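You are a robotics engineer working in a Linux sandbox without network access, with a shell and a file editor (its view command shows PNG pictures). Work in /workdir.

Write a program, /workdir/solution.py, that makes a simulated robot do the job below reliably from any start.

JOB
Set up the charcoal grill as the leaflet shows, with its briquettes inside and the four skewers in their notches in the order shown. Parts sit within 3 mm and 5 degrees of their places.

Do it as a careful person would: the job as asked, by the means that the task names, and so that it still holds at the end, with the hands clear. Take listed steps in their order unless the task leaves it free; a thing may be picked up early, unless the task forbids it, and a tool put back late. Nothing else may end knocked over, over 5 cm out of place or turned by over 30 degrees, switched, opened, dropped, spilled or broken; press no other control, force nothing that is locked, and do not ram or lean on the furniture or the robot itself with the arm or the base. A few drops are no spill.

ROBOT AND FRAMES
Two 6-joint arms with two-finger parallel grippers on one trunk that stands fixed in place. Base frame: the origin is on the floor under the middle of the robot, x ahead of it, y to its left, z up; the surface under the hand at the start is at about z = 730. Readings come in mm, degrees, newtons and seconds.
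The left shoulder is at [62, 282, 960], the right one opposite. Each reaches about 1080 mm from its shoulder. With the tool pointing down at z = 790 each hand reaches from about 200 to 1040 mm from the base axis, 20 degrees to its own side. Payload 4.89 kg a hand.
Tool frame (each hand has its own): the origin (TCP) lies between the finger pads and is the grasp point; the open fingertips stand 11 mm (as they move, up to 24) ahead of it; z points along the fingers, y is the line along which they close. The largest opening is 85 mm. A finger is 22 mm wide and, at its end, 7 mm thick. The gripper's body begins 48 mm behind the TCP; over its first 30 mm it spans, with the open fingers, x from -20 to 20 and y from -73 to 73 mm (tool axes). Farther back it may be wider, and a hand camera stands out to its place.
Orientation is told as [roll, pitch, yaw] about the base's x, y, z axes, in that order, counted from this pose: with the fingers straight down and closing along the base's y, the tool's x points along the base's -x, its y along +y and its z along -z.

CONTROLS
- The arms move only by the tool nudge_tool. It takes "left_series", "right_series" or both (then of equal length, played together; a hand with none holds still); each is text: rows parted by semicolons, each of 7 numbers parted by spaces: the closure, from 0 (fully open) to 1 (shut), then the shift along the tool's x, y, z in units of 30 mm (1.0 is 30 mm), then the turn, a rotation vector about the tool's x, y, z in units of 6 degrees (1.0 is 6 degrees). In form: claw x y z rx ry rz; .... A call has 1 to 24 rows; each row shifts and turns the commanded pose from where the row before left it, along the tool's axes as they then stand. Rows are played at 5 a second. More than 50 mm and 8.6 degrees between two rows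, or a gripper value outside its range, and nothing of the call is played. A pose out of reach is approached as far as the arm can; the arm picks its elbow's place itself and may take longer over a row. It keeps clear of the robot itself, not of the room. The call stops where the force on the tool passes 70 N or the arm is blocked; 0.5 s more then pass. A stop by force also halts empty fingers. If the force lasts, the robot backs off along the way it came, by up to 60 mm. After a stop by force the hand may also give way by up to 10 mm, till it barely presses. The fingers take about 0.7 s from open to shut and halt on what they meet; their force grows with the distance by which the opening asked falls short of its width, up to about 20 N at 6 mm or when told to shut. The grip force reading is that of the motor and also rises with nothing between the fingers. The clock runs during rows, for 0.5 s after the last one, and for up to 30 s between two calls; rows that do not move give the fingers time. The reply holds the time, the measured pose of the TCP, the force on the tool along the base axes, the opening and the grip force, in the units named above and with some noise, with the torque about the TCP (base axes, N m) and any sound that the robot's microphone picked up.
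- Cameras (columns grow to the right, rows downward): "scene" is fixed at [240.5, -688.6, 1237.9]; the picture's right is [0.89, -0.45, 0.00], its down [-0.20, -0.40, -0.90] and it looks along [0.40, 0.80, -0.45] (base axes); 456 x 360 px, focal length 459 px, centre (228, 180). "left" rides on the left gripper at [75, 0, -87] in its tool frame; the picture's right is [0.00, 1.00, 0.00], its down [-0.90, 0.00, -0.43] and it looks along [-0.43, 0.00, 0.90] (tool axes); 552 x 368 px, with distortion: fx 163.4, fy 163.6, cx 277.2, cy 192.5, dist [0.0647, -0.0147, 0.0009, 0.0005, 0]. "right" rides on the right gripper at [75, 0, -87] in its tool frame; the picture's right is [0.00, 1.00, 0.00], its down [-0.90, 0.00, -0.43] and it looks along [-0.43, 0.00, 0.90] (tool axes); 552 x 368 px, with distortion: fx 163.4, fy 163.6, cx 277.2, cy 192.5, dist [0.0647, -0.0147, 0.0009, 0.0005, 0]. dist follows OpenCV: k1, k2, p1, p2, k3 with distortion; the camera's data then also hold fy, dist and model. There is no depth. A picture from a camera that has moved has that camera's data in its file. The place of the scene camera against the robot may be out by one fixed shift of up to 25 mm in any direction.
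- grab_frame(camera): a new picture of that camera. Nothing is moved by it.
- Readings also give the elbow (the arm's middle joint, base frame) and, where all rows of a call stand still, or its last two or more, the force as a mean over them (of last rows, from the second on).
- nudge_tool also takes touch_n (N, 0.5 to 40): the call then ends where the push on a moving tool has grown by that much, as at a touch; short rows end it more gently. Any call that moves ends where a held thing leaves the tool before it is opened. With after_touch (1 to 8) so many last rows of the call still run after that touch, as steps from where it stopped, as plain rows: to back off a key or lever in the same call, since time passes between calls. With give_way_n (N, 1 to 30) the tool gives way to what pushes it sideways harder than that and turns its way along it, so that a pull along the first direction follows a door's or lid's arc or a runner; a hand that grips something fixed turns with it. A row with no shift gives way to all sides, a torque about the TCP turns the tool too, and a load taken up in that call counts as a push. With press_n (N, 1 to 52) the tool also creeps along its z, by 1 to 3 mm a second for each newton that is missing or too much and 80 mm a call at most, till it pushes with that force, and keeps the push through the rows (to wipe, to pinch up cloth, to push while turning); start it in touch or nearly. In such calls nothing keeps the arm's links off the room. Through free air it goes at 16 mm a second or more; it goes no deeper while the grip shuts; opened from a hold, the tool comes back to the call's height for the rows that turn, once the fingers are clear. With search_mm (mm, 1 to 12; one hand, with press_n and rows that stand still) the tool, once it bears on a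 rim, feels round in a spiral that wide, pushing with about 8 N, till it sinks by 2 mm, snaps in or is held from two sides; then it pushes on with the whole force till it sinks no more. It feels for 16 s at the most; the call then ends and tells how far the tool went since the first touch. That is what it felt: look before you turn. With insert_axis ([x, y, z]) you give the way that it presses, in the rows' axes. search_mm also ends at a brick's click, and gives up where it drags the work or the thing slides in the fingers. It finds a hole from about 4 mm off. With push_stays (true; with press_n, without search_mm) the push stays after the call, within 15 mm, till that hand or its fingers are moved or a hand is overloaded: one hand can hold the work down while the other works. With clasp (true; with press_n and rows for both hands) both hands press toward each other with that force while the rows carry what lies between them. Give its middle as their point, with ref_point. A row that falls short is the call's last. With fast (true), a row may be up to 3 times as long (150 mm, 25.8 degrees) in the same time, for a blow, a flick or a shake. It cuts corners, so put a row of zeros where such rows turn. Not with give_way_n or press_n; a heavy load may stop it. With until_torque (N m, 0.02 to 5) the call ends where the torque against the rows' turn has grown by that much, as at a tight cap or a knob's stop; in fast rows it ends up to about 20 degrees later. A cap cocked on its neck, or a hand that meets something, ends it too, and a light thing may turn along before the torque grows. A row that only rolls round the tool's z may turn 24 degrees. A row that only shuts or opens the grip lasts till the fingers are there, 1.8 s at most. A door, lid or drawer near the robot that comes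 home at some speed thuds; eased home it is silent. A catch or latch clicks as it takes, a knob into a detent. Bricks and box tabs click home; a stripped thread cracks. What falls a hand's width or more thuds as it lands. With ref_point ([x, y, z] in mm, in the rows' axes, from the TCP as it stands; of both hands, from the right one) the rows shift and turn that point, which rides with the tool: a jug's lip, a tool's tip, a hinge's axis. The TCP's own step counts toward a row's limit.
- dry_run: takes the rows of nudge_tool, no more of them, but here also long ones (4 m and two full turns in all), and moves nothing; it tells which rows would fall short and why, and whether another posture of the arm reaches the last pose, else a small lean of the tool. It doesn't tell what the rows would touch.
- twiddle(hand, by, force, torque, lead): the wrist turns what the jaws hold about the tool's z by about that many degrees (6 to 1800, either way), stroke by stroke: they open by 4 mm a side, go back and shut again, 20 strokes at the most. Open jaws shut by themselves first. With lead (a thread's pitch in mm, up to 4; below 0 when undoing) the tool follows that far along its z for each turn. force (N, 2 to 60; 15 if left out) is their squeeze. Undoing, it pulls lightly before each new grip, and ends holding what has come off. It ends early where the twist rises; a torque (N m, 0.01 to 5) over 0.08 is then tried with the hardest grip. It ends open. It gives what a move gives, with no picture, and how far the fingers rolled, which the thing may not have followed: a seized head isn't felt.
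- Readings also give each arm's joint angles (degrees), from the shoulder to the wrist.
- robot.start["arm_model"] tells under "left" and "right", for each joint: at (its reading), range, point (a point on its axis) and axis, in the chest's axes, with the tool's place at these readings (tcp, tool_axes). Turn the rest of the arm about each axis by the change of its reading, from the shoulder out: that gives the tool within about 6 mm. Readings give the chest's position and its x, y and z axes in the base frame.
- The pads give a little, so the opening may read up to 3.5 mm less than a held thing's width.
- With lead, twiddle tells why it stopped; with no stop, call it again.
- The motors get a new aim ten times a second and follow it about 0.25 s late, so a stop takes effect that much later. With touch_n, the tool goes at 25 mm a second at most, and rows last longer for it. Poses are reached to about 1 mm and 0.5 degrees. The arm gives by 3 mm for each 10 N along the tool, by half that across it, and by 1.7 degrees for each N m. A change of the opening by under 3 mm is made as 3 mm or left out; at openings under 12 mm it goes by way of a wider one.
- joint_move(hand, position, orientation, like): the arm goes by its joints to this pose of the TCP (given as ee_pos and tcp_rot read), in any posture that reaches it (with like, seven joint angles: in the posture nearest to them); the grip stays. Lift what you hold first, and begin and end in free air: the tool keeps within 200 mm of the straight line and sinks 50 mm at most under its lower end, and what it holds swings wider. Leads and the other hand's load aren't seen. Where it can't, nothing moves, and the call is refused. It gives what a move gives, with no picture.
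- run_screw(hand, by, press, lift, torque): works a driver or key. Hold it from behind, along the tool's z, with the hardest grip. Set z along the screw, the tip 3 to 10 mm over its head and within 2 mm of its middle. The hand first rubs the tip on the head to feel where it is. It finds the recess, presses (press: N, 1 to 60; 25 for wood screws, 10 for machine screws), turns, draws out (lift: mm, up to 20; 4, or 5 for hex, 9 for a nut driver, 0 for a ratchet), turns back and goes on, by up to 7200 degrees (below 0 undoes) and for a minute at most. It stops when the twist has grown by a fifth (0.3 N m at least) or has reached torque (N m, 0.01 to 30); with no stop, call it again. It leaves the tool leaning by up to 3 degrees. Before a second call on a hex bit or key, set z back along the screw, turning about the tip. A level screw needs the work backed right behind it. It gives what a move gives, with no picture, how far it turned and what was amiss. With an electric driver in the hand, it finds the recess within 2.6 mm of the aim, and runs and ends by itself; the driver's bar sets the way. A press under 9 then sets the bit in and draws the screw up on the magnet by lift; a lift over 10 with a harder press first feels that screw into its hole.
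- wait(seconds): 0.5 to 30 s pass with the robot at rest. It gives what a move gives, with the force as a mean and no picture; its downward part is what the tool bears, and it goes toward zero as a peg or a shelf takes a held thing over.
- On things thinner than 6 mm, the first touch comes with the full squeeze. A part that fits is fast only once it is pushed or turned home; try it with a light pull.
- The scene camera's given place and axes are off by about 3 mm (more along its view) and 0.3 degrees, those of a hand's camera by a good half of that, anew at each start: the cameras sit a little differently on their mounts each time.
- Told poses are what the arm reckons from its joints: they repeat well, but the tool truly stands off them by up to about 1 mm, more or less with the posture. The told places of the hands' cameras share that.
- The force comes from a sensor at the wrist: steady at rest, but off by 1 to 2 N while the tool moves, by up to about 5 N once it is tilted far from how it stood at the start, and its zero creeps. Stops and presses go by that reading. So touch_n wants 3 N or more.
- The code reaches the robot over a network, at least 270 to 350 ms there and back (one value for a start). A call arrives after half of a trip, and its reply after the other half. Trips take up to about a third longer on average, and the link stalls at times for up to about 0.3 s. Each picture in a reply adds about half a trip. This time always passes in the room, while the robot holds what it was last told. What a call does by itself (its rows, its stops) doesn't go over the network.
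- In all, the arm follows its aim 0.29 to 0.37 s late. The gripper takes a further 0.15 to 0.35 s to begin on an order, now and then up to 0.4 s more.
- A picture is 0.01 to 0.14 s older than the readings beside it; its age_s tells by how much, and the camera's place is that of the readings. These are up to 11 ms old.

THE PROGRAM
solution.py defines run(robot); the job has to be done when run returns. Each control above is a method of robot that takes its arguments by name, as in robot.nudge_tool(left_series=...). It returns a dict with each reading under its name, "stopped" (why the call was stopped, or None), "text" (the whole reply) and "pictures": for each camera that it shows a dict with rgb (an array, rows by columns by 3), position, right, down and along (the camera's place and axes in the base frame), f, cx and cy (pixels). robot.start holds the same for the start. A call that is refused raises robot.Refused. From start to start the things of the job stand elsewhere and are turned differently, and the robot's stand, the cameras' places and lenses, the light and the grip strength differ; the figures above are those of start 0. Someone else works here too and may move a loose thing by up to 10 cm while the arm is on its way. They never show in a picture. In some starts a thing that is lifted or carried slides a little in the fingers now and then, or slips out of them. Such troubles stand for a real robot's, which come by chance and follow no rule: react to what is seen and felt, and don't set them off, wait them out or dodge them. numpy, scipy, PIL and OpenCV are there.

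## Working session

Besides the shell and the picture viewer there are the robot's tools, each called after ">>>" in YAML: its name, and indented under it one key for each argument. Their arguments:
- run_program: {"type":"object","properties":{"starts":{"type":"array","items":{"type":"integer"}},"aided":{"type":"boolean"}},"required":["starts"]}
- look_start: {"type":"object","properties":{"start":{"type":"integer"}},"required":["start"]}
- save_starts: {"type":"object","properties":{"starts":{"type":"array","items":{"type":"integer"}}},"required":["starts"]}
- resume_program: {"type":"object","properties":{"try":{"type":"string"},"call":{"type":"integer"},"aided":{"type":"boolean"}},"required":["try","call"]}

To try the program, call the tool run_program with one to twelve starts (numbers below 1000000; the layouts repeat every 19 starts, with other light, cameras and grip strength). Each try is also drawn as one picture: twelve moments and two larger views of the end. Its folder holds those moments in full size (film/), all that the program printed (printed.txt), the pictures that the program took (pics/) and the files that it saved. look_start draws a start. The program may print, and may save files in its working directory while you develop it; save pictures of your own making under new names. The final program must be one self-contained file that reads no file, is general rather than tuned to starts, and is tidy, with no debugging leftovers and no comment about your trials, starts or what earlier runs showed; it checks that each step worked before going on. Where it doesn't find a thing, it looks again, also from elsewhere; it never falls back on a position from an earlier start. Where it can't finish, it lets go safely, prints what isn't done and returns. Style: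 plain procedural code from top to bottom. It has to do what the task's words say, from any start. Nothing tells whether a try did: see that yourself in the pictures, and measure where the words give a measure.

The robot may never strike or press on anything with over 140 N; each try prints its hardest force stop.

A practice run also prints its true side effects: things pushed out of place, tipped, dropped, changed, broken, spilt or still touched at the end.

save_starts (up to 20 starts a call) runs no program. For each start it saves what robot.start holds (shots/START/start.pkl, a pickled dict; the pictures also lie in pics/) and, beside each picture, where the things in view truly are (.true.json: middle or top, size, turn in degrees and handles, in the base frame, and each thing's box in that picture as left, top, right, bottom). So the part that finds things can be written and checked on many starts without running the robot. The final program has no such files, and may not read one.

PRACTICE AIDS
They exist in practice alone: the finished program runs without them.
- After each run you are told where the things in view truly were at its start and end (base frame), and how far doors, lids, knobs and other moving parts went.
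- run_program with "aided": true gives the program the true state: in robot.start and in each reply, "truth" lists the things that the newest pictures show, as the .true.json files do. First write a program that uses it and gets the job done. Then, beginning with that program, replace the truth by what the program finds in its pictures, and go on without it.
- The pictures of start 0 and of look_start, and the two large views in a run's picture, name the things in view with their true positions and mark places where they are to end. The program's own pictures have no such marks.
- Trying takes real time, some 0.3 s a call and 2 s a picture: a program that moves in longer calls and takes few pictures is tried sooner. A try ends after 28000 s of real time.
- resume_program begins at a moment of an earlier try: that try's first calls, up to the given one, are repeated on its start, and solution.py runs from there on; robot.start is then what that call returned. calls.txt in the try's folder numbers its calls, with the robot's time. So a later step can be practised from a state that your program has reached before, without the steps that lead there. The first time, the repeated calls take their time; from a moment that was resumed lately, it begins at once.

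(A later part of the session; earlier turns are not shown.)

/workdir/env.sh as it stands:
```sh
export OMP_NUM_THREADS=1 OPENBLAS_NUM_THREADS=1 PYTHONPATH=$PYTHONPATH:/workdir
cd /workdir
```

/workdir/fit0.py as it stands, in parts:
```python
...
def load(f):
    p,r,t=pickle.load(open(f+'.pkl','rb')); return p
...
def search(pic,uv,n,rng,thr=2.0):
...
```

```bash
cd /workdir && for s in 200 201 202 203 204 205 206 207 208 209 210 211; do echo "== $s $(tail -1 runs/009_start$s/log.txt)"; grep -E "left the tool|FIND AGAIN|HELD .* False|-> (False|blocked|gone)|force|blocked" runs/009_start$s/log.txt | cut -c1-150 | head -14; done
```

```text
== 200 [108 254s] real time 403 cpu 40
[55 139s]  insert -> blocked
[73 180s]   HELD pan False d [-0.7 -0.1 -4.3 0.1 -1.1 0.1] w 76.0 nominal ERR [1.7 0.7 2.5] 0.5 tilt 1/0.6
[76 188s]   HELD pan False d [-0.7 0.2 -3. 0.2 -0.1 -0. ] w 76.0 nominal ERR [1. 0.8 2.7] -0.0 tilt 2/1.3
[80 195s]   HELD pan False d [3.6 -0.1 -3.6 -0. -0.7 -0.1] w 76.0 nominal ERR [1.1 -0. 2.8] 0.4 tilt 2/0.3
[83 199s]   HELD pan False d [3.6 -0. -3.6 -0. -0.7 -0.1] w 76.0 nominal ERR [1. 0.1 2.4] 0.1 tilt 0/1.0
[86 207s]  insert -> blocked
[87 207s]    call left {} [512.0, 383.0, 876.8] F [-0.1, -0.4, -0.3] w 36.8 stopped in row 14 (left hand): the held thing left the tool; the commanded
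[88 214s] !! FIND AGAIN pan
== 201 [371 797s] real time 980 cpu 59
[98 229s] !! FIND AGAIN briquette
[102 236s]  pick_up -> False
[133 302s] !! FIND AGAIN briquette
[206 466s]    call left {} [608.4, 430.1, 849.5] F [-0.3, 0.2, -0.5] w 0.7 stopped in row 4 (left hand): the held thing left the tool; the commanded p
[207 470s] !! FIND AGAIN briquette
[220 494s]    call left {} [621.0, 436.1, 884.5] F [-0.4, 0.4, 0.1] w 45.2 stopped in row 8 (left hand): the held thing left the tool; the commanded p
[221 499s] !! FIND AGAIN briquette
[280 622s]   HELD short wall False d [-0.1 0.1 -0.1 -0.1 0. 0.1] w 10.1 nominal ERR [-0.8 -0.1 6.9] -0.5 tilt 5/4.8
[283 627s]   HELD short wall False d [-0.1 0.1 -0.1 -0. -0. 0.1] w 10.1 nominal ERR [-0.7 -0.2 6.4] 0.0 tilt 5/5.3
[287 634s]   HELD short wall False d [0.1 0.1 -0. -0.1 -0.1 0.2] w 10.1 nominal ERR [-1.1 -0.4 6.2] 0.5 tilt 6/5.5
[290 637s]   HELD short wall False d [-0. 0.1 -0. -0. -0. 0.1] w 10.1 nominal ERR [-1.1 -0.8 6.1] 0.0 tilt 5/5.3
[293 644s]  insert -> blocked
[308 679s]    call left {} [635.0, 216.2, 914.7] F [-1.0, 0.3, -0.9] w 0.0 stopped in row 5 (left hand): the held thing left the tool; the commanded p
[309 683s] !! FIND AGAIN short wall
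== 202 [430 966s] real time 1210 cpu 60
[146 344s]   HELD briquette False d [-0.3 0. -0.1 0. 0.1 0. ] w 56.1 nominal ERR [-0.2 0.6 0.1] -0.1 tilt 1/0.3
[164 386s]   HELD briquette False d [-0.1 0. 0. 0. 0. 0. ] w 56.1 nominal ERR [-0.7 0.2 -0.7] -0.5 tilt 0/0.3
[249 579s]   HELD long wall False d [0.8 -0. -0.3 0. 0. -0.2] w 9.9 nominal ERR [0.7 -0.6 5. ] -0.0 tilt 0/0.1
[380 858s]   HELD shallot False d [-1. -0.7 -3.3 -0. -2.4 -0.6] w 3.3 nominal ERR [-0.1 -0.4 1. ] 0.1 tilt 23/0.1
== 203 [498 1069s] real time 1307 cpu 70
[77 183s]  insert -> blocked
[108 253s]  insert -> blocked
[139 323s]  insert -> blocked
[213 485s]  insert -> blocked
[244 547s]  insert -> blocked
[275 610s]  insert -> blocked
[296 656s]   HELD briquette False d [-0.1 0. -0.2 0. -0.1 -0. ] w 56.0 nominal ERR [-0.8 1.5 0.2] 0.1 tilt 0/0.1
[303 666s]   HELD briquette False d [-0.1 0. -0.3 0. -0.1 -0. ] w 56.0 nominal ERR [-0.5 1.8 -0.1] 0.1 tilt 0/0.1
[306 674s]  insert -> blocked
[337 737s]  insert -> blocked
[368 800s]  insert -> blocked
[399 863s]  insert -> blocked
[430 926s]  insert -> blocked
[461 989s]  insert -> blocked
== 204 [479 1042s] real time 1338 cpu 66
[105 246s]   HELD briquette False d [-1.3 -0. -0.7 -0. -0.1 0. ] w 56.1 nominal ERR [1.1 0.3 3.3] 0.4 tilt 1/0.5
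[108 252s]   HELD briquette False d [0.1 -0. 0.1 -0. 0. 0. ] w 56.1 nominal ERR [0.9 -0.2 3.3] 0.3 tilt 1/0.2
[112 260s]   HELD briquette False d [0.1 0. 0.1 0. 0. -0. ] w 56.1 nominal ERR [0.3 -0.1 3.1] 0.4 tilt 0/0.0
[115 263s]   HELD briquette False d [0.3 0. 0.2 0. 0. -0. ] w 56.1 nominal ERR [0.2 -0.1 3.5] 0.4 tilt 0/0.0
[118 271s]  insert -> blocked
[179 407s]   HELD briquette False d [-0.4 0. -0.3 0. 0. -0. ] w 56.1 nominal ERR [0.8 -0.4 0.3] 0.3 tilt 0/0.5
[281 629s]   HELD long wall False d [0. 0.1 -0.1 -0. -0. -0.1] w 9.9 nominal ERR [1.3 0.5 7.5] -0.4 tilt 2/2.7
[288 641s]   HELD long wall False d [-0.1 0. -0.3 -0. -0.2 0. ] w 9.9 nominal ERR [1.3 0.1 8.1] -0.4 tilt 2/2.7
[291 644s]   HELD long wall False d [0.6 0. -0.3 -0. -0.1 -0. ] w 9.9 nominal ERR [0.8 -0.2 7.6] 0.1 tilt 3/3.1
[294 651s]  insert -> blocked
[400 872s]   HELD tomato False d [-0.1 -0.1 -4.2 0. -1.8 -0. ] w 3.3 nominal ERR [0.4 -0.3 2.9] -0.6 tilt 23/0.6
[403 877s]   HELD tomato False d [0.1 -0.1 -3.9 0. -1.1 -0.1] w 3.3 nominal ERR [-0.2 -0.1 3.3] -0.6 tilt 23/1.7
[422 922s]   HELD shallot False d [-0.4 0.9 -1.4 0. -0.6 0.5] w 3.3 nominal ERR [-0. -0.1 -0.1] 0.4 tilt 23/0.4
== 205 [434 962s] real time 1219 cpu 61
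[230 527s]   HELD short wall False d [-0.1 -0. -0. 0.1 0. -0.1] w 9.9 nominal ERR [0.9 1.3 -0.2] 0.3 tilt 0/0.5
== 206 [496 1045s] real time 1307 cpu 66
[106 251s]   HELD briquette False d [-1.1 0. -0.4 0. 0.1 -0. ] w 56.1 nominal ERR [-0.4 -0.6 4.3] -0.1 tilt 1/0.3
[113 265s]   HELD briquette False d [-0.4 0. -0.2 0. 0. -0. ] w 56.1 nominal ERR [0.3 -1.3 3.4] -0.2 tilt 1/0.4
[119 276s]  insert -> blocked
[382 842s]   HELD shallot False d [-0.1 -0. -10.1 0. -2.6 0.1] w 2.7 nominal ERR [-1.9 1. -0.1] -0.3 tilt 23/0.2
[422 928s]  pick_up -> False
[430 941s]  pick_up -> False
[438 954s]  pick_up -> False
[446 967s]  pick_up -> False
[454 980s]  pick_up -> False
[462 993s]  pick_up -> False
[470 1006s]  pick_up -> False
[478 1019s]  pick_up -> False
[488 1033s]  pick_up -> False
[496 1045s]  pick_up -> False
== 207 [422 905s] real time 1175 cpu 60
[212 459s]   HELD short wall False d [-0. -0.1 -0.1 -0. 0.1 -0. ] w 10.0 nominal ERR [0.8 0.8 0. ] 0.1 tilt 0/0.4
[230 498s]   HELD short wall False d [0.1 -0. -0.2 0. 0. -0.1] w 10.0 nominal ERR [-0.3 0.8 -0.2] 0.5 tilt 5/5.2
[274 588s]   HELD long wall False d [-0. 0.1 -0.1 -0. -0. 0. ] w 10.0 nominal ERR [0.4 0.2 -1.3] -0.3 tilt 2/2.5
== 208 [425 931s] real time 1197 cpu 62
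[153 347s]   HELD briquette False d [0.2 -0. -0. -0. -0. 0. ] w 55.9 nominal ERR [0.2 0.5 -0.7] -0.1 tilt 1/0.3
== 209 [472 1044s] real time 1298 cpu 62
[194 444s]   HELD short wall False d [-0.1 -0. -0.1 0. 0. -0. ] w 10.0 nominal ERR [1.5 -0.1 -0.2] -0.3 tilt 0/0.2
[210 480s]   HELD short wall False d [-0. -0.1 -0.1 0. 0.1 -0. ] w 10.0 nominal ERR [1.2 0.7 -0.4] -0.3 tilt 0/0.2
[248 563s]   HELD short wall False d [0.2 -0.1 -0.1 0. 0.1 0. ] w 10.0 nominal ERR [1. 0.3 0.3] 0.4 tilt 0/0.4
[264 598s]   HELD short wall False d [0. -0.1 -0.1 0. 0. 0. ] w 10.0 nominal ERR [0.4 0.3 -0.5] 0.5 tilt 0/0.5
== 210 [421 906s] real time 1203 cpu 66
== 211 [305 649s] real time 864 cpu 52
[42 108s]   HELD pan False d [-0.2 0.5 -3.1 0.1 -1. 0.1] w 76.2 nominal ERR [0.2 -1.6 1.2] -0.1 tilt 0/0.8
[168 365s]    call left {} [776.9, 408.2, 889.1] F [1.4, 0.3, -0.9] w 35.5 stopped in row 10 (left hand): the held thing left the tool; the commanded 
[169 371s] !! FIND AGAIN briquette
[231 492s]   HELD short wall False d [0.5 -0.1 -0. 0. -0.1 0.1] w 9.9 nominal ERR [0.3 -0.8 0.6] 0.1 tilt 5/5.4
[272 577s]   HELD long wall False d [0.5 -0.1 -0.1 0. -0. -0.1] w 9.9 nominal ERR [0.1 -0.1 0.6] -0.3 tilt 2/2.1
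[305 644s]    call right {} [831.2, -145.9, 1086.1] F [-1.5, -0.6, 2.4] w 22.4 stopped in row 19 (right hand): the force on the tool passed its limit 
```

```bash
cd /workdir && cat runs/009_start210/printed.txt | head; awk '/==== install tomato/,0' runs/009_start210/log.txt | grep -v "    fit [tsgp]" | cut -c1-170
```

```text
[325 694s] ==== install tomato
[325 694s] plan tomato [494.8 -229.5 757.9 -0. 0. 14.7] right [77. 0. 18.5 0. 0. 0. ] to [66. 0. -90.] 6.6
[329 707s]  look right [570.4 -209.7 883.6 0. -0.5 14.9] vs aim [1.2 -0.1 1.1 0. -0.5 0.1]
[329 707s]   judge tomato d [0.8 0.7 -0.3 0. -0. -0. ] 0.90 0.71 ERR [0.5 0.2 -0.3] -0.3 tilt 23/0.0
[331 709s]  look right [570.2 -208.8 814.2 0.3 0. 14.9] vs aim [0.4 0.1 -0.3 0.3 0. 0.1]
[331 709s]   judge tomato d [-0.6 0.2 -0.3 -0. -0.1 0.4] 0.89 0.71 ERR [-0.1 0.4 -0.3] 0.1 tilt 23/0.1
[336 721s]  pick_up -> True
[337 721s]  look right [568.8 -207.8 890.6 -0.2 0.1 14.9] vs aim [-0.1 0.8 -0.3 -0.2 0.2 -0.2]
[337 721s]   HELD tomato True d [-0.4 0. -0.8 -0. -0.3 0. ] w 3.1 nominal ERR [0.5 0.3 -0.7] -0.1 tilt 23/0.2
[339 726s]  look right [605.9 185.6 891.2 -0.2 0.2 -4. ] vs aim [-0.3 -0.3 0.9 0.1 -0.3 -0. ]
[339 726s]   HELD tomato True d [-0.5 0. -0.3 -0. -0.1 -0. ] w 3.1 nominal ERR [0. -0.1 -1. ] 0.0 tilt 23/0.3
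[339 726s]     fit base d [1.5 -0.2 -0. -0.2 -0.2 0.1] 0.72 ERR [0. 0.1 0.6] 0.2 tilt 0/0.3
[342 731s]  look right [605.3 186.8 864.9 0.3 0.1 -3.5] vs aim [-0.1 0.4 0.3 0.1 0.1 0.3]
[342 731s]   HELD tomato True d [-0.3 0. 0.1 0. 0. -0.1] w 3.1 nominal ERR [0.4 -0.5 -0.5] 0.5 tilt 23/0.3
[342 731s]     fit base d [0.1 -0.4 0. -0.5 -0.3 -0. ] 0.69 ERR [0.2 0.1 0.6] 0.1 tilt 0/0.6
[344 733s]    call right {'touch_n': 5} [604.5, 186.3, 847.0] F [0.7, 0.8, 0.1] w 3.1 TOUCH 15 
[344 737s]  let go at [65.9 0.5 97.9 -0.1 0.3 -90.2] F [0.7, 0.8, 0.1]
[347 743s]  insert -> in
[348 743s]  look right [604.3 186.1 882.1 0.2 -0.4 -3.9] vs aim [-0.2 -0.2 -0.4 0. -0.1 0.1]
[348 743s]     fit base d [0.1 0.5 0.1 -0.2 -0.3 0. ] 0.71 ERR [0.2 0.2 0.7] 0.1 tilt 0/0.4
[348 743s]   judge tomato d [-0.4 -0.4 1.9 -0.2 -0.9 -0.3] 0.81 0.71 ERR [-0.3 -0.5 1.7] -0.2 tilt 23/0.9
[348 743s] ==== install shallot
[348 743s] plan shallot [462.8 -109.4 758.1 0. -0. 15. ] left [-78. 0. 18.5 0. 0. 180. ] to [22. 0. -90.] 4.5
[353 760s]  look left [387.9 -129.9 879.9 -0.1 0.2 -164.9] vs aim [-0.4 0.4 -2.5 -0.1 0.2 0.1]
[353 760s]   judge shallot d [-0.7 -0.6 -0.3 0. -0. 0.1] 0.86 0.69 ERR [-1. -0.9 -0.3] 0.0 tilt 23/0.0
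[355 763s]  look left [386.8 -130.3 812.2 -0.1 0.2 -164.9] vs aim [0.1 -0.2 -0.1 -0.1 0.2 0. ]
[355 763s]   judge shallot d [0.3 0.5 -0.4 0. -0. -0.1] 0.86 0.74 ERR [-0.7 -0.4 -0.4] -0.1 tilt 23/0.0
[360 775s]  pick_up -> True
[361 775s]  look left [387.2 -130. 888.2 -0.2 -0.2 -164.9] vs aim [-0.1 0.3 -0.4 -0.1 -0.2 0.1]
[361 775s]   HELD shallot True d [-0.4 -0. -0.8 -0. 0.3 -0.1] w 2.8 nominal ERR [-0.7 -0.5 -0.6] 0.1 tilt 22/0.3
[363 779s]  look left [448.3 152.4 889. -0.3 0.6 176.3] vs aim [-0.9 0.5 0.9 0. 0.1 0.1]
[363 779s]   HELD shallot True d [-0.1 0.1 -0.7 -0. 0.2 0. ] w 2.8 nominal ERR [-0.7 -0.6 -0.7] -0.7 tilt 22/0.7
[363 779s]     fit base d [-1.4 0.6 0.1 0.1 0.1 -0.1] 0.74 ERR [-0.8 0.6 0.7] 0.0 tilt 0/0.1
[366 784s]  look left [447.5 152.7 864.1 0.1 0. 175.8] vs aim [-0.3 -0.1 -0.4 0.1 -0.1 -0.2]
[366 784s]   HELD shallot True d [0.5 0.1 0.3 -0. -0.1 0.1] w 2.8 nominal ERR [-0.7 -0.2 -1.4] -0.2 tilt 22/0.1
[366 784s]     fit base d [0.1 0.2 0. 0.2 0. 0. ] 0.69 ERR [-0.7 0.7 0.6] 0.1 tilt 0/0.2
[368 786s]    call left {'touch_n': 5} [446.6, 153.1, 846.0] F [-0.5, -0.5, 1.2] w 2.8 TOUCH 15 
[368 790s]  let go at [22.8 0.1 97.8 0.1 -0.4 -89.8] F [-0.5, -0.5, 1.2]
[371 795s]  insert -> in
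[372 795s]  look left [446.5 152.4 882.4 0.1 -0.1 176.3] vs aim [0. 0.7 -0.1 0.2 -0.1 0.1]
[372 795s]     fit base d [-0.3 -0.2 -0.1 0.1 0. -0. ] 0.71 ERR [-1. 0.6 0.5] 0.1 tilt 0/0.1
[372 795s]   judge shallot d [-0.4 -0.5 -0. -0.5 -0.2 -0.5] 0.66 0.68 ERR [-0.4 -1.5 -0.9] -0.4 tilt 23/0.6
[372 795s] ==== install garlic
[372 795s] plan garlic [511.5 -290.5 757.1 -0. 0. 14.7] right [77. 0. 18.5 0. 0. 0. ] to [-22. 0. -90.] 5.7
[376 810s]  look right [585.8 -271.3 883.7 0. -0.4 14.4] vs aim [-0.2 -0.3 1.3 0. -0.4 -0.4]
[376 810s]   judge garlic d [-0.2 0.9 -0. -0. -0. -0. ] 0.78 0.71 
[378 813s]  look right [585.9 -270.3 807.9 0.1 -0.2 14.8] vs aim [0.4 -0.2 -0.3 0.1 -0.2 0.1]
[378 813s]   judge garlic d [-0. 0.1 -0.2 -0. -0. 0.1] 0.67 0.66 
[383 825s]  pick_up -> True
[384 825s]  look right [585.2 -270.1 884.1 0.3 0.3 14.8] vs aim [-0.3 -0.1 -0.1 0.3 0.3 0. ]
[384 825s]   HELD garlic True d [0.3 0.7 -0.8 -0. -0.3 -0.3] w 2.8 nominal 
[386 829s]  look right [600. 97.7 882.8 -0.3 0.3 -3.7] vs aim [1.4 0.3 -0.9 -0.3 -0.1 -0. ]
[386 829s]   HELD garlic True d [0.4 0.5 -0.7 0. -0.2 -0.3] w 2.8 nominal 
[386 829s]     fit base d [1.3 -0.5 -0. -0.1 -0.1 0. ] 0.69 ERR [0.2 0.3 0.6] 0.1 tilt 0/0.2
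[389 833s]  look right [598.7 99. 864.1 0.2 0.3 -3.7] vs aim [0.2 0.3 -0.3 0.1 0.1 0. ]
[389 833s]   HELD garlic True d [0.4 0.5 -0.8 -0. -0.3 -0.2] w 2.8 nominal 
[389 833s]     fit base d [0.1 0.2 0.1 -0.2 -0.2 0. ] 0.62 ERR [0.2 0.5 0.7] 0.1 tilt 0/0.3
[391 836s]    call right {'touch_n': 5} [598.1, 99.1, 847.3] F [1.4, 0.6, 0.6] w 2.8 TOUCH 15 
[391 840s]  let go at [-21.6 0.2 98.2 -0.1 0.1 -90. ] F [1.4, 0.6, 0.6]
[394 845s]  insert -> in
[395 845s]  look right [597.3 98.8 882.1 0.1 -0.4 -3.7] vs aim [-0.8 -0.3 -0.4 0. -0.6 0. ]
[395 845s]     fit base d [0.2 0.2 0. -0.1 -0.2 0. ] 0.69 ERR [0.4 0.7 0.6] 0.1 tilt 0/0.2
[395 845s]   judge garlic d [-0.4 -1.5 0.3 -0. -1.3 -0.2] 0.67 0.64 
[395 845s] ==== install pepper
[395 845s] plan pepper [479.3 -169.6 758.7 0. -0.1 14.9] left [-78. 0. 18.5 0. 0. 180. ] to [-66. 0. -90.] 4.4
[400 862s]  look left [403.2 -188.2 880.4 -0.3 -0.1 -165.2] vs aim [0.3 -1.7 -2.1 -0.2 -0.1 -0.2]
[400 862s]   judge pepper d [-0.6 -0.4 -0.1 0. -0. -0.2] 0.71 0.71 
[402 865s]  look left [404.1 -189.6 806.3 0.2 0.1 -165.2] vs aim [-0.7 -0.2 -0.7 0.2 0.1 0. ]
[402 865s]   judge pepper d [0.7 0.3 -0.3 0. -0. 0.1] 0.57 0.67 
[407 876s]  pick_up -> True
[408 876s]  look left [403.8 -190.5 883.7 -0.4 -0.2 -165.2] vs aim [0.5 0.7 0.8 -0.4 -0.2 -0.1]
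[408 876s]   HELD pepper True d [-0.6 0.1 -0.1 -0. 0. 0. ] w 2.8 nominal 
[410 880s]  look left [441.3 65.3 882.3 0.1 0.4 176.4] vs aim [0.1 0.3 -0.5 0.3 0.2 0.3]
[410 880s]   HELD pepper True d [-0.3 0.2 -0.3 0. 0.1 0.1] w 2.8 nominal 
[410 880s]     fit base d [-1.1 0.1 -0.5 0.1 0.1 -0. ] 0.63 ERR [-0.5 0.7 0.1] 0.0 tilt 0/0.1
[413 884s]  look left [441. 65.3 864.5 0.1 -0.2 175.9] vs aim [0.4 -0.2 0.7 -0. -0.2 -0.1]
[413 884s]   HELD pepper True d [-0.2 0.2 -0.4 -0. 0.2 0.1] w 2.8 nominal 
[413 884s]     fit base d [0.1 0.2 -0.3 0.1 0. -0. ] 0.56 ERR [-0.4 0.8 0.3] 0.0 tilt 0/0.1
[415 886s]    call left {'touch_n': 5} [441.3, 65.8, 846.7] F [-0.8, -0.2, 1.7] w 2.8 TOUCH 15 
[415 890s]  let go at [-65.3 -0.3 98.8 0.5 -0.5 -90.1] F [-0.8, -0.2, 1.7]
[418 896s]  insert -> in
[419 896s]  look left [441.3 65.5 882.9 -0.4 0.4 175.9] vs aim [0. 0.3 0.2 0.1 -0.1 0.1]
[419 896s]     fit base d [-0.1 -0.2 -0.5 0. 0.1 0. ] 0.63 ERR [-0.5 0.7 0.1] 0.0 tilt 0/0.1
[419 896s]   judge pepper d [0.3 0.3 -0. 0.8 0.9 -0.1] 0.62 0.69 
[421 906s] real time 1203 cpu 66
```

```bash
cd /workdir && . ./env.sh && cat > dev/skew.py <<'EOF'
import sys,glob,pickle,re
for d in sorted(glob.glob('/workdir/runs/%s_start*'%sys.argv[1])):
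    L=pickle.load(open(d+'/log.pkl','rb'))['log']; T=open(d+'/log.txt').read().split('\n')
    marks=[(int(re.match(r'\[(\d+)',l).group(1)),l) for l in T if re.search(r'\] plan (tomato|shallot|garlic|pepper)',l)]
    for (k,l),k2 in zip(marks,[m[0] for m in marks[1:]]+[len(L)]):
        h='left' if ' left ' in l else 'right'
        seq=[(r[h+'_grip_width'],r[h+'_grasp_force'],r[h+'_force'],r['stopped']) for m,kw,r in L[k:k2] if m=='nudge_tool' and h+'_series' in kw and r[h+'_grip_width']<9]
        if not seq: continue
        print(d[-3:],l.split()[3],h,re.search(r'(left|right) (\[.*?\])',l).group(2),'w',[s[0] for s in seq[:3]],seq[-1][0],'G',[s[1] for s in seq[:3]],'F0',seq[0][2],'Fend',seq[-1][2], (seq[-1][3] or '')[11:17])
EOF
python dev/skew.py 009; grep -il broken runs/009_start*/*.txt; tail -5 runs/009_start210/calls.txt | cut -c1-300
```

```text
202 tomato right [-78. 0. 18.5 0. 0. 180. ] w [3.3, 3.3, 3.3] 3.3 G [37.5, 37.8, 37.9] F0 [0.2, 0.9, 1.8] Fend [-1.1, -0.4, 6.5] 
202 shallot right [-78. 0. 18.5 0. 0. 180. ] w [3.3, 3.3, 3.3] 3.3 G [37.7, 37.8, 37.6] F0 [0.7, 0.3, 2.0] Fend [0.1, -0.3, 4.3] 
202 garlic right [-78. 0. 18.5 0. 0. 180. ] w [3.3, 3.3, 3.3] 3.3 G [37.4, 37.4, 37.2] F0 [0.2, 0.0, 2.7] Fend [0.8, -0.2, 3.0] row 15
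202 pepper right [-78. 0. 18.5 0. 0. 180. ] w [2.9, 2.9, 2.9] 2.9 G [37.4, 37.7, 36.9] F0 [-0.2, 0.1, 2.4] Fend [0.4, -0.3, 2.4] row 15
204 tomato right [77. 0. 18.5 0. 0. 0. ] w [3.3, 3.3, 3.3] 3.3 G [30.0, 30.5, 30.2] F0 [1.6, 1.4, 1.4] Fend [1.0, 1.4, 3.3] 
204 shallot left [-78. 0. 18.5 0. 0. 180. ] w [3.3, 3.3, 3.3] 3.3 G [29.5, 29.9, 29.4] F0 [0.5, 0.3, 0.3] Fend [0.9, -0.5, 0.8] row 15
204 garlic right [77. 0. 18.5 0. 0. 0. ] w [3.6, 3.6, 3.6] 3.3 G [29.8, 29.9, 30.2] F0 [0.6, 1.0, 1.4] Fend [0.0, 2.2, 2.6] row 15
204 pepper right [77. 0. 18.5 0. 0. 0. ] w [3.3, 3.3, 3.3] 3.3 G [29.8, 29.8, 29.5] F0 [0.5, 1.5, 1.4] Fend [0.1, 1.8, 1.7] row 15
205 tomato right [-83.7 0. 20.7 0. 16. 180. ] w [3.5, 3.5, 3.5] 3.5 G [31.3, 31.9, 31.3] F0 [-0.2, -1.0, -1.4] Fend [-0.4, -1.1, -0.3] row 15
205 shallot right [-78. 0. 18.5 0. 0. 180. ] w [3.2, 3.2, 3.2] 3.2 G [30.8, 30.3, 30.9] F0 [0.1, -0.9, 0.1] Fend [-0.1, -0.9, 0.9] row 15
205 garlic right [-78. 0. 18.5 0. 0. 180. ] w [3.2, 3.2, 3.2] 3.2 G [30.8, 30.2, 30.7] F0 [-0.2, -1.1, 0.2] Fend [-0.4, -0.9, 0.6] row 15
205 pepper right [-78. 0. 18.5 0. 0. 180. ] w [3.2, 3.2, 3.2] 3.2 G [30.6, 31.2, 30.7] F0 [0.0, -0.8, 0.0] Fend [0.0, 0.1, 1.7] row 15
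206 tomato left [-78. 0. 18.5 0. 0. 180. ] w [3.1, 3.1, 3.1] 3.1 G [35.1, 34.8, 35.1] F0 [0.0, -0.5, 1.4] Fend [0.0, -0.3, 1.8] row 15
206 shallot left [-78. 0. 18.5 0. 0. 180. ] w [2.7, 2.7, 2.7] 2.7 G [34.6, 34.7, 34.3] F0 [-0.4, -0.5, 1.6] Fend [-0.6, 0.0, 1.2] 
206 garlic right [77. 0. 18.5 0. 0. 0. ] w [3.1, 3.1, 3.1] 3.1 G [34.9, 34.8, 34.3] F0 [-0.1, -0.2, 0.5] Fend [0.3, 0.5, 1.4] row 15
206 pepper left [-78. 0. 18.5 0. 0. 180. ] w [0.0] 0.0 G [32.0] F0 [-0.7, -0.2, 1.1] Fend [-0.7, -0.2, 1.1] 
206 pepper left [-78. 0. 18.5 0. 0. 180. ] w [0.0] 0.0 G [32.2] F0 [-0.3, -0.4, 1.7] Fend [-0.3, -0.4, 1.7] 
206 pepper left [-78. 0. 18.5 0. 0. 180. ] w [0.0] 0.0 G [32.1] F0 [-0.5, -0.5, 1.6] Fend [-0.5, -0.5, 1.6] 
206 pepper left [-78. 0. 18.5 0. 0. 180. ] w [0.0] 0.0 G [31.8] F0 [-0.3, -0.6, 1.7] Fend [-0.3, -0.6, 1.7] 
206 pepper left [-78. 0. 18.5 0. 0. 180. ] w [0.0] 0.0 G [31.9] F0 [-0.7, -0.4, 1.4] Fend [-0.7, -0.4, 1.4] 
206 pepper left [-78. 0. 18.5 0. 0. 180. ] w [0.0] 0.0 G [32.0] F0 [-0.3, -0.3, 1.7] Fend [-0.3, -0.3, 1.7] 
206 pepper left [-78. 0. 18.5 0. 0. 180. ] w [0.0] 0.0 G [32.2] F0 [-0.2, -0.3, 1.2] Fend [-0.2, -0.3, 1.2] 
206 pepper left [-78. 0. 18.5 0. 0. 180. ] w [0.0] 0.0 G [32.2] F0 [-0.6, -0.4, 1.8] Fend [-0.6, -0.4, 1.8] 
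206 pepper right [77. 0. 18.5 0. 0. 0. ] w [0.0] 0.0 G [32.2] F0 [-0.6, 0.0, 0.8] Fend [-0.6, 0.0, 0.8] 
206 pepper right [77. 0. 18.5 0. 0. 0. ] w [0.0] 0.0 G [32.2] F0 [-0.6, 0.2, 1.6] Fend [-0.6, 0.2, 1.6] 
207 tomato left [-78. 0. 18.5 0. 0. 180. ] w [3.2, 3.2, 3.2] 3.2 G [27.5, 27.5, 27.4] F0 [0.1, -0.3, 0.3] Fend [0.4, -0.7, 1.0] row 15
207 shallot right [-78. 0. 18.5 0. 0. 180. ] w [3.2, 3.2, 3.2] 3.2 G [27.0, 26.8, 26.8] F0 [-0.9, -0.6, -0.8] Fend [-0.9, 0.0, 0.7] row 15
207 garlic right [77. 0. 18.5 0. 0. 0. ] w [3.6, 3.6, 3.6] 3.2 G [26.9, 26.9, 26.8] F0 [-0.1, 0.0, -0.5] Fend [-0.5, -0.1, 0.2] row 15
207 pepper right [-78. 0. 18.5 0. 0. 180. ] w [3.2, 3.2, 3.2] 3.2 G [27.1, 26.8, 27.7] F0 [-0.9, 0.1, -0.4] Fend [-0.7, -0.3, 0.4] row 15
208 tomato right [-78. 0. 18.5 0. 0. 180. ] w [3.6, 3.6, 3.6] 3.6 G [21.4, 21.5, 21.1] F0 [-0.5, -0.3, 0.6] Fend [-0.3, -0.2, 0.8] row 15
208 shallot right [-78. 0. 18.5 0. 0. 180. ] w [3.1, 3.1, 3.1] 3.1 G [21.7, 21.3, 21.9] F0 [-0.4, -0.6, 0.3] Fend [0.0, -0.3, 0.9] row 15
208 garlic right [-78. 0. 18.5 0. 0. 180. ] w [3.6, 3.6, 3.6] 3.6 G [21.6, 21.2, 21.3] F0 [-0.1, -0.4, 0.6] Fend [-0.2, -0.4, 1.0] row 15
208 pepper right [-78. 0. 18.5 0. 0. 180. ] w [3.1, 3.1, 3.1] 3.1 G [21.4, 21.3, 21.3] F0 [-0.3, -0.2, 0.3] Fend [-0.6, 0.0, 0.6] row 15
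209 tomato right [77. 0. 18.5 0. 0. 0. ] w [3.2, 3.2, 3.2] 3.2 G [36.7, 37.2, 37.0] F0 [0.1, 0.0, -0.1] Fend [0.1, 0.2, 1.3] row 15
209 shallot left [-78. 0. 18.5 0. 0. 180. ] w [3.2, 3.2, 3.2] 3.2 G [37.3, 36.1, 36.8] F0 [0.1, 0.2, -0.2] Fend [0.0, 0.1, 0.3] row 15
209 garlic right [77. 0. 18.5 0. 0. 0. ] w [3.2, 3.2, 3.2] 3.2 G [36.7, 36.7, 36.6] F0 [-0.3, 0.2, 0.0] Fend [0.3, 0.5, 1.0] row 15
209 pepper right [77. 0. 18.5 0. 0. 0. ] w [3.2, 3.2, 3.2] 3.2 G [37.0, 36.8, 36.7] F0 [-0.2, 0.0, 0.4] Fend [0.1, 0.3, 0.4] row 15
210 tomato right [77. 0. 18.5 0. 0. 0. ] w [3.1, 3.1, 3.1] 3.1 G [39.8, 40.0, 40.3] F0 [0.3, 0.5, 1.6] Fend [0.7, 0.8, 0.1] row 15
210 shallot left [-78. 0. 18.5 0. 0. 180. ] w [2.8, 2.8, 2.8] 2.8 G [39.5, 39.6, 39.7] F0 [-0.3, -0.2, 0.8] Fend [-0.5, -0.5, 1.2] row 15
210 garlic right [77. 0. 18.5 0. 0. 0. ] w [2.8, 2.8, 2.8] 2.8 G [39.0, 38.5, 39.1] F0 [0.7, 0.7, 0.2] Fend [1.4, 0.6, 0.6] row 15
210 pepper left [-78. 0. 18.5 0. 0. 180. ] w [2.8, 2.8, 2.8] 2.8 G [39.2, 39.5, 39.2] F0 [-0.6, -0.2, 1.0] Fend [-0.8, -0.2, 1.7] row 15
417 894.1 s nudge_tool
418 895.6 s nudge_tool
419 895.9 s grab_frame
420 902.2 s nudge_tool
421 906.3 s nudge_tool
```

View /workdir/runs/009_start210/film.png

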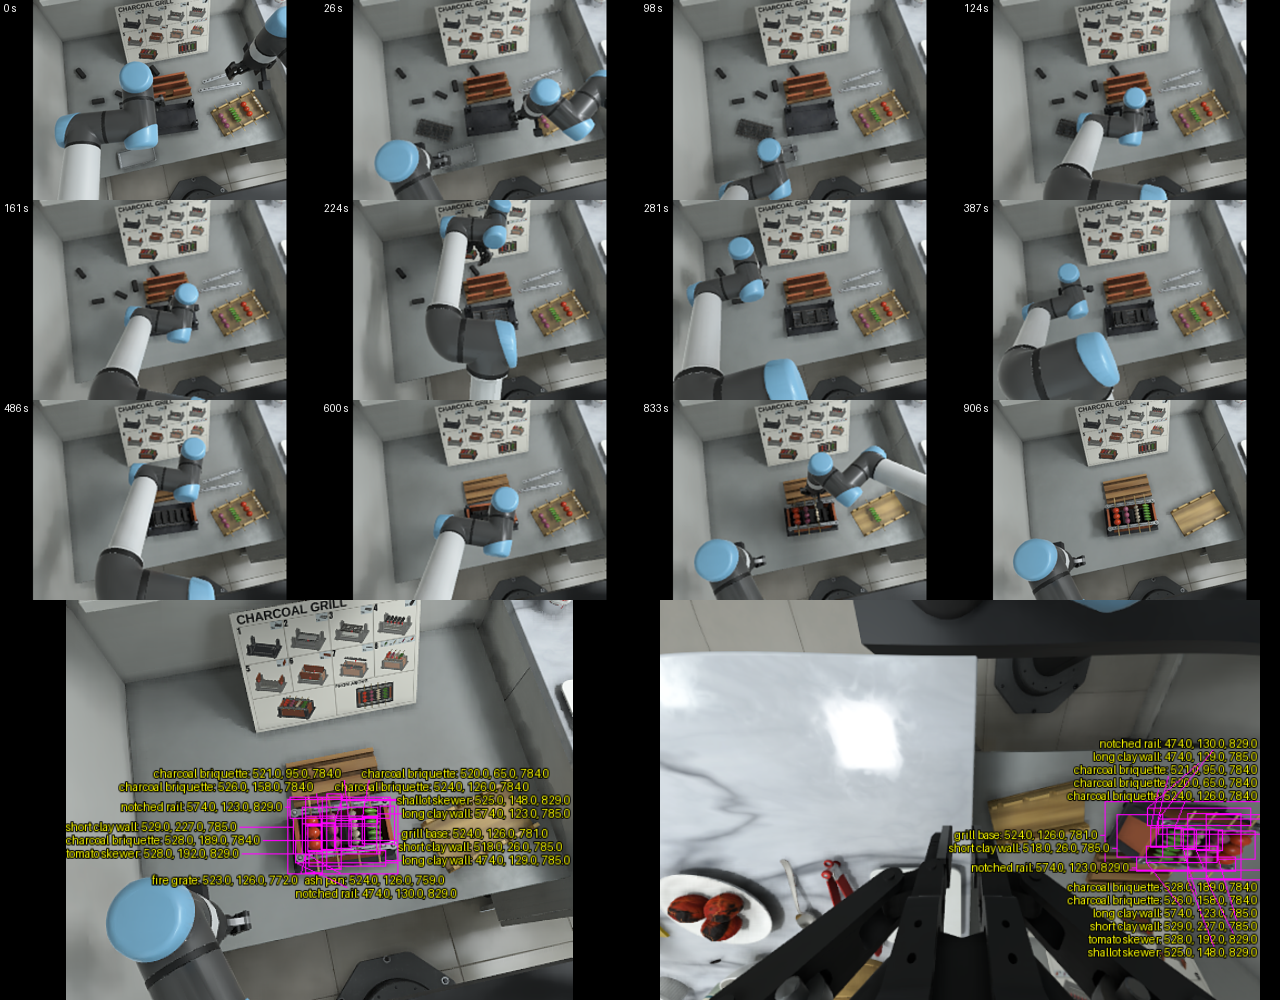

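```bash
cd /workdir && echo "--200"; awk '/==== install pan/,0' runs/009_start200/log.txt | grep -v "    fit pan" | cut -c1-150 | head -24; echo "--203";  awk '/==== install pan/,/==== install grate/' runs/009_start203/log.txt | grep -v "    fit pan" | cut -c1-150 | tail -13; echo "--206"; awk '/==== install pepper/,0' runs/009_start206/log.txt | cut -c1-150 | head -14; grep "find \(pepper\|tray\|garlic\)" runs/009_start206/log.txt; echo "--211"; tail -5 runs/009_start211/log.txt | cut -c1-250; grep table runs/009_start211/log.txt
```

```text
--200
[30 58s] ==== install pan
[30 58s] plan pan [510.7 380.6 730.5 0.1 -0.1 -74.7] left [0. 0. 21.6 0. 0. 0. ] to [0. 0. 180.] 3.2
[32 93s]  look left [511.3 380. 869.7 -0.2 0.1 -74.7] vs aim [0.8 0.4 0.3 -0.3 0.2 0. ]
[32 93s]   judge pan d [1.2 0.3 -1.2 0.1 0.1 -0. ] 0.89 1.00 ERR [0.6 0.1 -1.2] 0.3 tilt 0/0.2
[34 96s]  look left [511.3 379.2 779.8 0.3 0. -74.6] vs aim [0.2 0. 0.3 0.2 -0.1 0. ]
[34 96s]   judge pan d [1.2 -0.1 -1.1 0. -0.3 -0. ] 0.75 1.00 ERR [1.7 0. -1.2] 0.3 tilt 0/0.3
[39 108s]  pick_up -> True
[40 108s]  look left [511.3 378.9 880.2 -0.2 -0.3 -75.1] vs aim [-0.4 -0. 0.2 -0.2 0.1 -0.4]
[40 108s]   HELD pan True d [0.1 -0. 0.1 0. 0.2 0.3] w 76.0 nominal ERR [1.2 -0. -1.4] -0.1 tilt 0/0.3
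[42 113s]  look left [618.8 103.6 880.9 0.4 -0.2 -91.2] vs aim [-0.6 1.1 1.3 0.4 -0.1 0.3]
[42 113s]   HELD pan True d [-0.2 0.1 0.1 0. 0.2 0.1] w 76.0 nominal ERR [1.4 0.9 -0.7] -0.2 tilt 1/0.4
[42 113s]     fit base d [-0.4 -1.4 -0.4 -0.1 -0. 0.3] 0.72 ERR [-0.4 -0.9 0.2] 0.0 tilt 0/0.1
[45 121s]  look left [618.8 101.9 780.6 -0.3 -0.3 -91.2] vs aim [0.6 -0. -0.1 -0.5 -0.1 -0.2]
[45 121s]   HELD pan True d [-0.2 0.1 0.2 0. 0.2 0.1] w 76.0 nominal ERR [1.1 0.8 -1.1] -0.2 tilt 0/0.4
[45 121s]     fit base d [-0.1 0.9 -0.8 0.1 -0.2 -0.3] 0.68 ERR [-0.7 -0.2 -0.2] -0.3 tilt 0/0.2
[47 123s]    call left {'touch_n': 5} [618.0, 102.6, 774.4] F [0.2, 0.2, -0.8] w 76.0 TOUCH 9 
[49 128s]  look left [618.1 102.4 783.8 -0.1 0.2 -91.2] vs aim [0.2 0.1 -0.3 0. -0.1 -0.1]
[49 128s]   HELD pan True d [-0.2 0.1 0.2 0. 0.3 0.1] w 76.0 nominal ERR [1.5 0.2 -0.8] -0.2 tilt 1/0.2
[49 128s]     fit base d [-0.3 -0.3 -0.7 -0.2 -0.1 0. ] 0.68 ERR [-0.8 -0.3 -0.1] -0.3 tilt 0/0.2
[52 132s]  look left [617.6 101.6 780. 0.3 -0.1 -91.7] vs aim [0.5 -0.6 -0.2 0.2 0.1 -0.3]
[52 132s]   HELD pan True d [-0.3 0.1 0.3 0. 0.3 0.1] w 76.0 nominal ERR [1.4 0.7 -1.6] -0.7 tilt 1/0.4
[52 132s]     fit base d [0.2 0.2 -1.1 0.1 -0.2 -0. ] 0.66 ERR [-0.8 -0.2 -0.5] -0.3 tilt 0/0.2
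[54 134s]    call left {'touch_n': 7} [618.3, 102.8, 775.5] F [0.3, -0.4, -1.6] w 76.0 TOUCH 9 
[55 139s]  insert -> blocked
--203
[42 108s]  look left [612.4 122.5 881.4 -0.2 -8.5 -90.5] vs aim [0.4 -0.1 0. -0.2 -0.3 0.1]
[42 108s]   HELD pan True d [0.5 -0.3 -0.6 -0.1 -0.4 -0.1] w 76.0 nominal ERR [1. -0.7 -0.7] 0.5 tilt 0/0.5
[42 108s]     fit base d [-0.8 0.2 -0.9 0. 0.1 0.1] 0.78 ERR [-1.5 1. -0.3] 0.3 tilt 0/0.1
[45 116s]  look left [612.9 122.4 783.1 0.2 -7.5 -90.5] vs aim [-0. 0.6 0.8 0.1 0.2 0.1]
[45 116s]   HELD pan True d [1. -0.3 -0.4 -0.1 -0.1 -0. ] w 76.0 nominal ERR [0.9 -0.1 -0.9] 0.5 tilt 1/0.6
[45 116s]     fit base d [0.5 -0.6 0.1 -0.3 -0.1 -0. ] 0.58 ERR [-1.2 0.6 0.7] 0.3 tilt 0/0.3
[47 118s]    call left {'touch_n': 5} [612.2, 123.7, 774.5] F [-0.6, -0.3, 0.3] w 76.0 TOUCH 11 
[47 121s]  let go at [0.6 0.7 20.9 -0.3 0.3 179.7] F [-0.6, -0.3, 0.3]
[50 128s]  insert -> in
[51 128s]  look left [611.8 124.3 870.5 0.4 -7.7 -91.1] vs aim [-0.6 -0.4 0.3 0.4 -0.3 -0.1]
[51 128s]     fit base d [-0.3 0.9 -1.2 0.1 -0. -0. ] 0.82 ERR [-1.4 1.2 -0.6] 0.3 tilt 0/0.1
[51 128s]   judge pan d [-0.6 0.3 1.8 2.3 1.1 -0.5] 0.91 0.99 ERR [1.9 -1.3 -1.4] -0.2 tilt 2/2.5
[51 128s] ==== install grate
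--206
[411 906s] ==== install pepper
[411 906s] plan pepper [622. -167.8 758. 0. -0.1 17. ] left [-78. 0. 18.5 0. 0. 180. ] to [-66. 0. -90.] 4.4
[416 918s]  look left [518.6 -104.6 1081. -0. -0.2 -138.5] vs aim [2.3 -90.7 198.5 0. -0.2 24.6]
[416 918s]   judge pepper d [1. 1.1 -0. 0. 0. -1.3] 0.82 0.63 
[418 920s]  look left [518.6 -104.6 1081. -0. -0.2 -138.4] vs aim [5.6 -87.6 274. 0. -0.2 25.9]
[418 920s]   judge pepper d [-0.3 -0. -0. 0. 0. 0. ] 0.80 0.64 
[422 928s]  pick_up -> False
[422 928s] plan pepper [622.4 -166.5 758. 0. 0. 15.7] left [-78. 0. 18.5 0. 0. 180. ] to [-66. 0. -90.] 5.0
[424 930s]  look left [518.7 -104.6 1162.2 -0. -0.2 -138.4] vs aim [5.2 -87.7 279.8 0. -0.2 25.8]
[424 930s]   judge pepper d [0.4 0.2 0. 0. 0. -0.3] 0.80 0.65 
[426 932s]  look left [520.4 -110.7 1136.3 0. -0.2 -140. ] vs aim [5.9 -80.8 329.4 0. -0.2 24.5]
[426 932s]   judge pepper d [-0.6 -1. 0. 0. 0. 1.1] 0.89 0.69 
[430 941s]  pick_up -> False
[430 941s] plan pepper [622.5 -167.4 758. 0. 0. 16.6] left [-78. 0. 18.5 0. 0. 180. ] to [-66. 0. -90.] 4.5
[30 57s] find garlic [659.1 -287.2 757.2 -0. 0. 16.9]
[30 57s] find pepper [622. -167.8 758. 0. -0.1 17. ]
[30 57s] find tray [631.9 -199.1 730.4 -0.1 -0.1 -72.9]
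--211
[303 638s]   judge rail d [0.1 0.5 0.6 0.3 -0.5 -0. ] 0.83 0.99 ERR [1.5 -0.5 0.3] -0.3 tilt 0/0.6
[303 638s] ==== install rail
[303 638s] plan rail [853.7 -138.6 730.6 0. -0.1 88.1] right [0. 0. 32.5 0. 0. 0. ] to [0. -50. 0.] 3.9
[305 644s]    call right {} [831.2, -145.9, 1086.1] F [-1.5, -0.6, 2.4] w 22.4 stopped in row 19 (right hand): the force on the tool passed its limit at 71 N (the readings are from after the stop); the commanded pose is now the measured one ['stops s
[305 649s] real time 864 cpu 52
[4 4s] table [382. 1096. -322. 646.] [-1.8 0.4 -0.5 0. 0.1 0.1] [-0.2 -1.5 -0.5 0.2 -0. -0.1]
```

```bash
cd /workdir && awk '/==== install short wall/{n++} n>=2' runs/009_start201/log.txt | grep -v "    fit [sb]" | cut -c1-140 | awk 'NR>17' | head -48
```

```text
[290 637s]   HELD short wall False d [-0. 0.1 -0. -0. -0. 0.1] w 10.1 nominal ERR [-1.1 -0.8 6.1] 0.0 tilt 5/5.3
[292 639s]    call left {'touch_n': 7} [509.8, 57.8, 886.5] F [-2.2, 0.6, 1.6] w 10.1 TOUCH 9 
[293 644s]  insert -> blocked
[296 655s]    call left {'touch_n': 6} [635.7, 220.0, 810.0] F [-0.1, -0.1, 0.5] w 10.1 TOUCH 7 
[296 657s]  let go at [71.6 -108.1 15.1 0.1 -0.1 -176.2] F [-0.1, -0.1, 0.5]
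[299 663s]  set_down -> None
[299 663s] plan short wall [634.2 220.7 737.7 -0.2 0.1 -90.7] left [2.9 -0. 66.8 0. -8. 180. ] to [-100.1 0. 90. ] 3.8
[301 666s]  look left [633.7 217.8 882.9 0.3 -8. 89. ] vs aim [-0. 0.6 -0.3 0.1 0.1 -0.2]
[301 666s]   judge short wall d [1.1 0.7 -0.2 -0.1 0. -0.3] 0.96 0.86 ERR [-0.6 -0.1 -0.5] -0.0 tilt 0/0.1
[303 668s]  look left [634.7 217.3 849.7 -0.3 -8.2 89.2] vs aim [0.5 0.2 -0.3 -0.3 -0.2 0.2]
[303 668s]   judge short wall d [0.1 -0.4 0.1 -0.2 0. -0.5] 0.87 0.85 ERR [-0.5 -0.4 -0.2] -0.6 tilt 0/0.2
[308 679s]    call left {} [635.0, 216.2, 914.7] F [-1.0, 0.3, -0.9] w 0.0 stopped in row 5 (left hand): the held thing left the tool; the c
[309 683s] !! FIND AGAIN short wall
[311 688s]  look left [574.7 219.1 920.3 0.1 0.2 0.3] vs aim [0.2 0.1 0.3 0.1 0.2 0.3]
[313 691s]  look left [724.4 218.4 919.9 -0.1 -0.2 -0.2] vs aim [-0.1 -0.6 -0.1 -0.1 -0.2 -0.2]
[313 691s] find short wall [619.9 217.2 736.6 0.2 -0. -89.8]
[313 691s] plan short wall [619.9 217.2 736.6 0.2 -0. -89.8] left [0. 0. 65.5 0. 0. 180. ] to [-100.1 0. 90. ] 3.2
[315 697s]  look left [618.5 216.9 882.8 -0.3 0. 90. ] vs aim [-0.2 1.2 0.4 -0.2 0. -0.2]
[315 697s]   judge short wall d [0.6 -1.5 -0.3 0. -0. 0. ] 0.79 0.71 ERR [0.4 -9.6 -0.3] 0.2 tilt 15/0.0
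[317 699s]  look left [618.6 216.9 849.8 0. -0.2 90.5] vs aim [0.4 -0.2 -0.4 0. -0.2 0.3]
[317 699s]   judge short wall d [-0.4 0.2 -0.3 0. -0. 0.2] 0.68 0.78 ERR [-0. -9.4 -0.3] 0.4 tilt 15/0.0
[322 712s]  pick_up -> True
[323 712s]  look left [618.6 217.7 923.4 0. 0.3 90.4] vs aim [0.7 -0. -0.2 0. 0.2 -0. ]
[323 712s]   HELD short wall False d [-0.1 0.1 -0.3 -0. -0.1 0.1] w 10.1 nominal ERR [0.4 -0.4 1.9] -0.6 tilt 0/0.3
[326 720s]    call left {'touch_n': 6} [620.0, 215.7, 804.7] F [-0.2, 0.3, 0.7] w 10.1 TOUCH 9 
[326 723s]  let go at [65.8 -92.9 9.5 0.1 -0.5 -174.9] F [-0.2, 0.3, 0.7]
[329 729s]  set_down -> None
[329 729s] plan short wall [618.6 216.9 737.7 0. -0. -89.6] left [0. 0. 65.5 0. 0. 180. ] to [-100.1 0. 90. ] 3.7
[331 732s]  look left [617. 216.9 882.2 -0.2 -0.2 90.4] vs aim [-0.1 1.6 -0.2 -0.2 -0.3 -0. ]
[331 732s]   judge short wall d [-0.8 0. -0.2 -0.1 0. 0.4] 0.97 0.88 ERR [-0.7 -1.3 -0.5] 0.9 tilt 0/0.1
[333 734s]  look left [619.3 218.1 850. 0.4 -0. 91. ] vs aim [0.4 -0.6 0. 0.3 0. 0.1]
[333 734s]   judge short wall d [0.2 0.2 -0.3 -0.1 0. -0.8] 0.91 0.89 ERR [-0.5 -1.1 -0.6] 0.1 tilt 0/0.1
[335 736s]    call left {'touch_n': 6} [619.7, 217.0, 824.3] F [-0.5, -0.6, 1.4] w 24.5 TOUCH 9 
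[335 739s]  pick_up -> False
[335 739s] plan short wall [618.9 217.5 737.4 -0.1 0. -89.9] left [0. 0. 65.5 0. 0. 180. ] to [-100.1 0. 90. ] 3.5
[337 742s]  look left [618.2 217.8 882.2 0.1 -0. 89.9] vs aim [0.3 0.8 -0.2 0.1 -0. -0.2]
[337 742s]   judge short wall d [0.1 0.4 -0.3 -0.1 0. 0.2] 0.98 0.89 ERR [-0.4 -0.7 -0.7] 0.3 tilt 0/0.1
[339 744s]  look left [618.7 217.3 850.4 0.1 0. 90.4] vs aim [-0.1 0.6 0.5 0. 0. 0.2]
[339 744s]   judge short wall d [-0.2 -0.7 -0.4 -0.1 0. 0.4] 0.99 0.88 ERR [-0.7 -1.3 -0.7] 0.7 tilt 0/0.1
[341 746s]    call left {'touch_n': 6} [620.0, 217.2, 824.5] F [-0.5, 0.3, 0.8] w 24.5 TOUCH 9 
[341 749s]  pick_up -> False
[341 749s] plan short wall [618.6 217.7 737.3 -0.1 0. -89.3] left [0. 0. 65.5 0. 0. 180. ] to [-100.1 0. 90. ] 3.6
[343 751s]  look left [617.5 218.6 881.8 0.2 -0.2 90.9] vs aim [1. 1.2 -0.6 0.2 -0.2 0.3]
[343 751s]   judge short wall d [0.1 0.3 -0.2 -0.1 0. -0.4] 0.93 0.91 ERR [-0.6 -1. -0.5] 0.2 tilt 0/0.1
[345 754s]  look left [619.3 217.6 850.8 -0.1 0. 90.3] vs aim [0. -0.3 0.7 -0.2 0. 0. ]
[345 754s]   judge short wall d [-0.3 0.2 -0.4 -0.1 0. -0.3] 0.96 0.89 ERR [-0.9 -0.9 -0.7] -0.1 tilt 0/0.1
[347 756s]    call left {'touch_n': 6} [620.0, 216.9, 824.5] F [-0.4, 0.4, 0.7] w 24.5 TOUCH 9 
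[347 758s]  pick_up -> False
```

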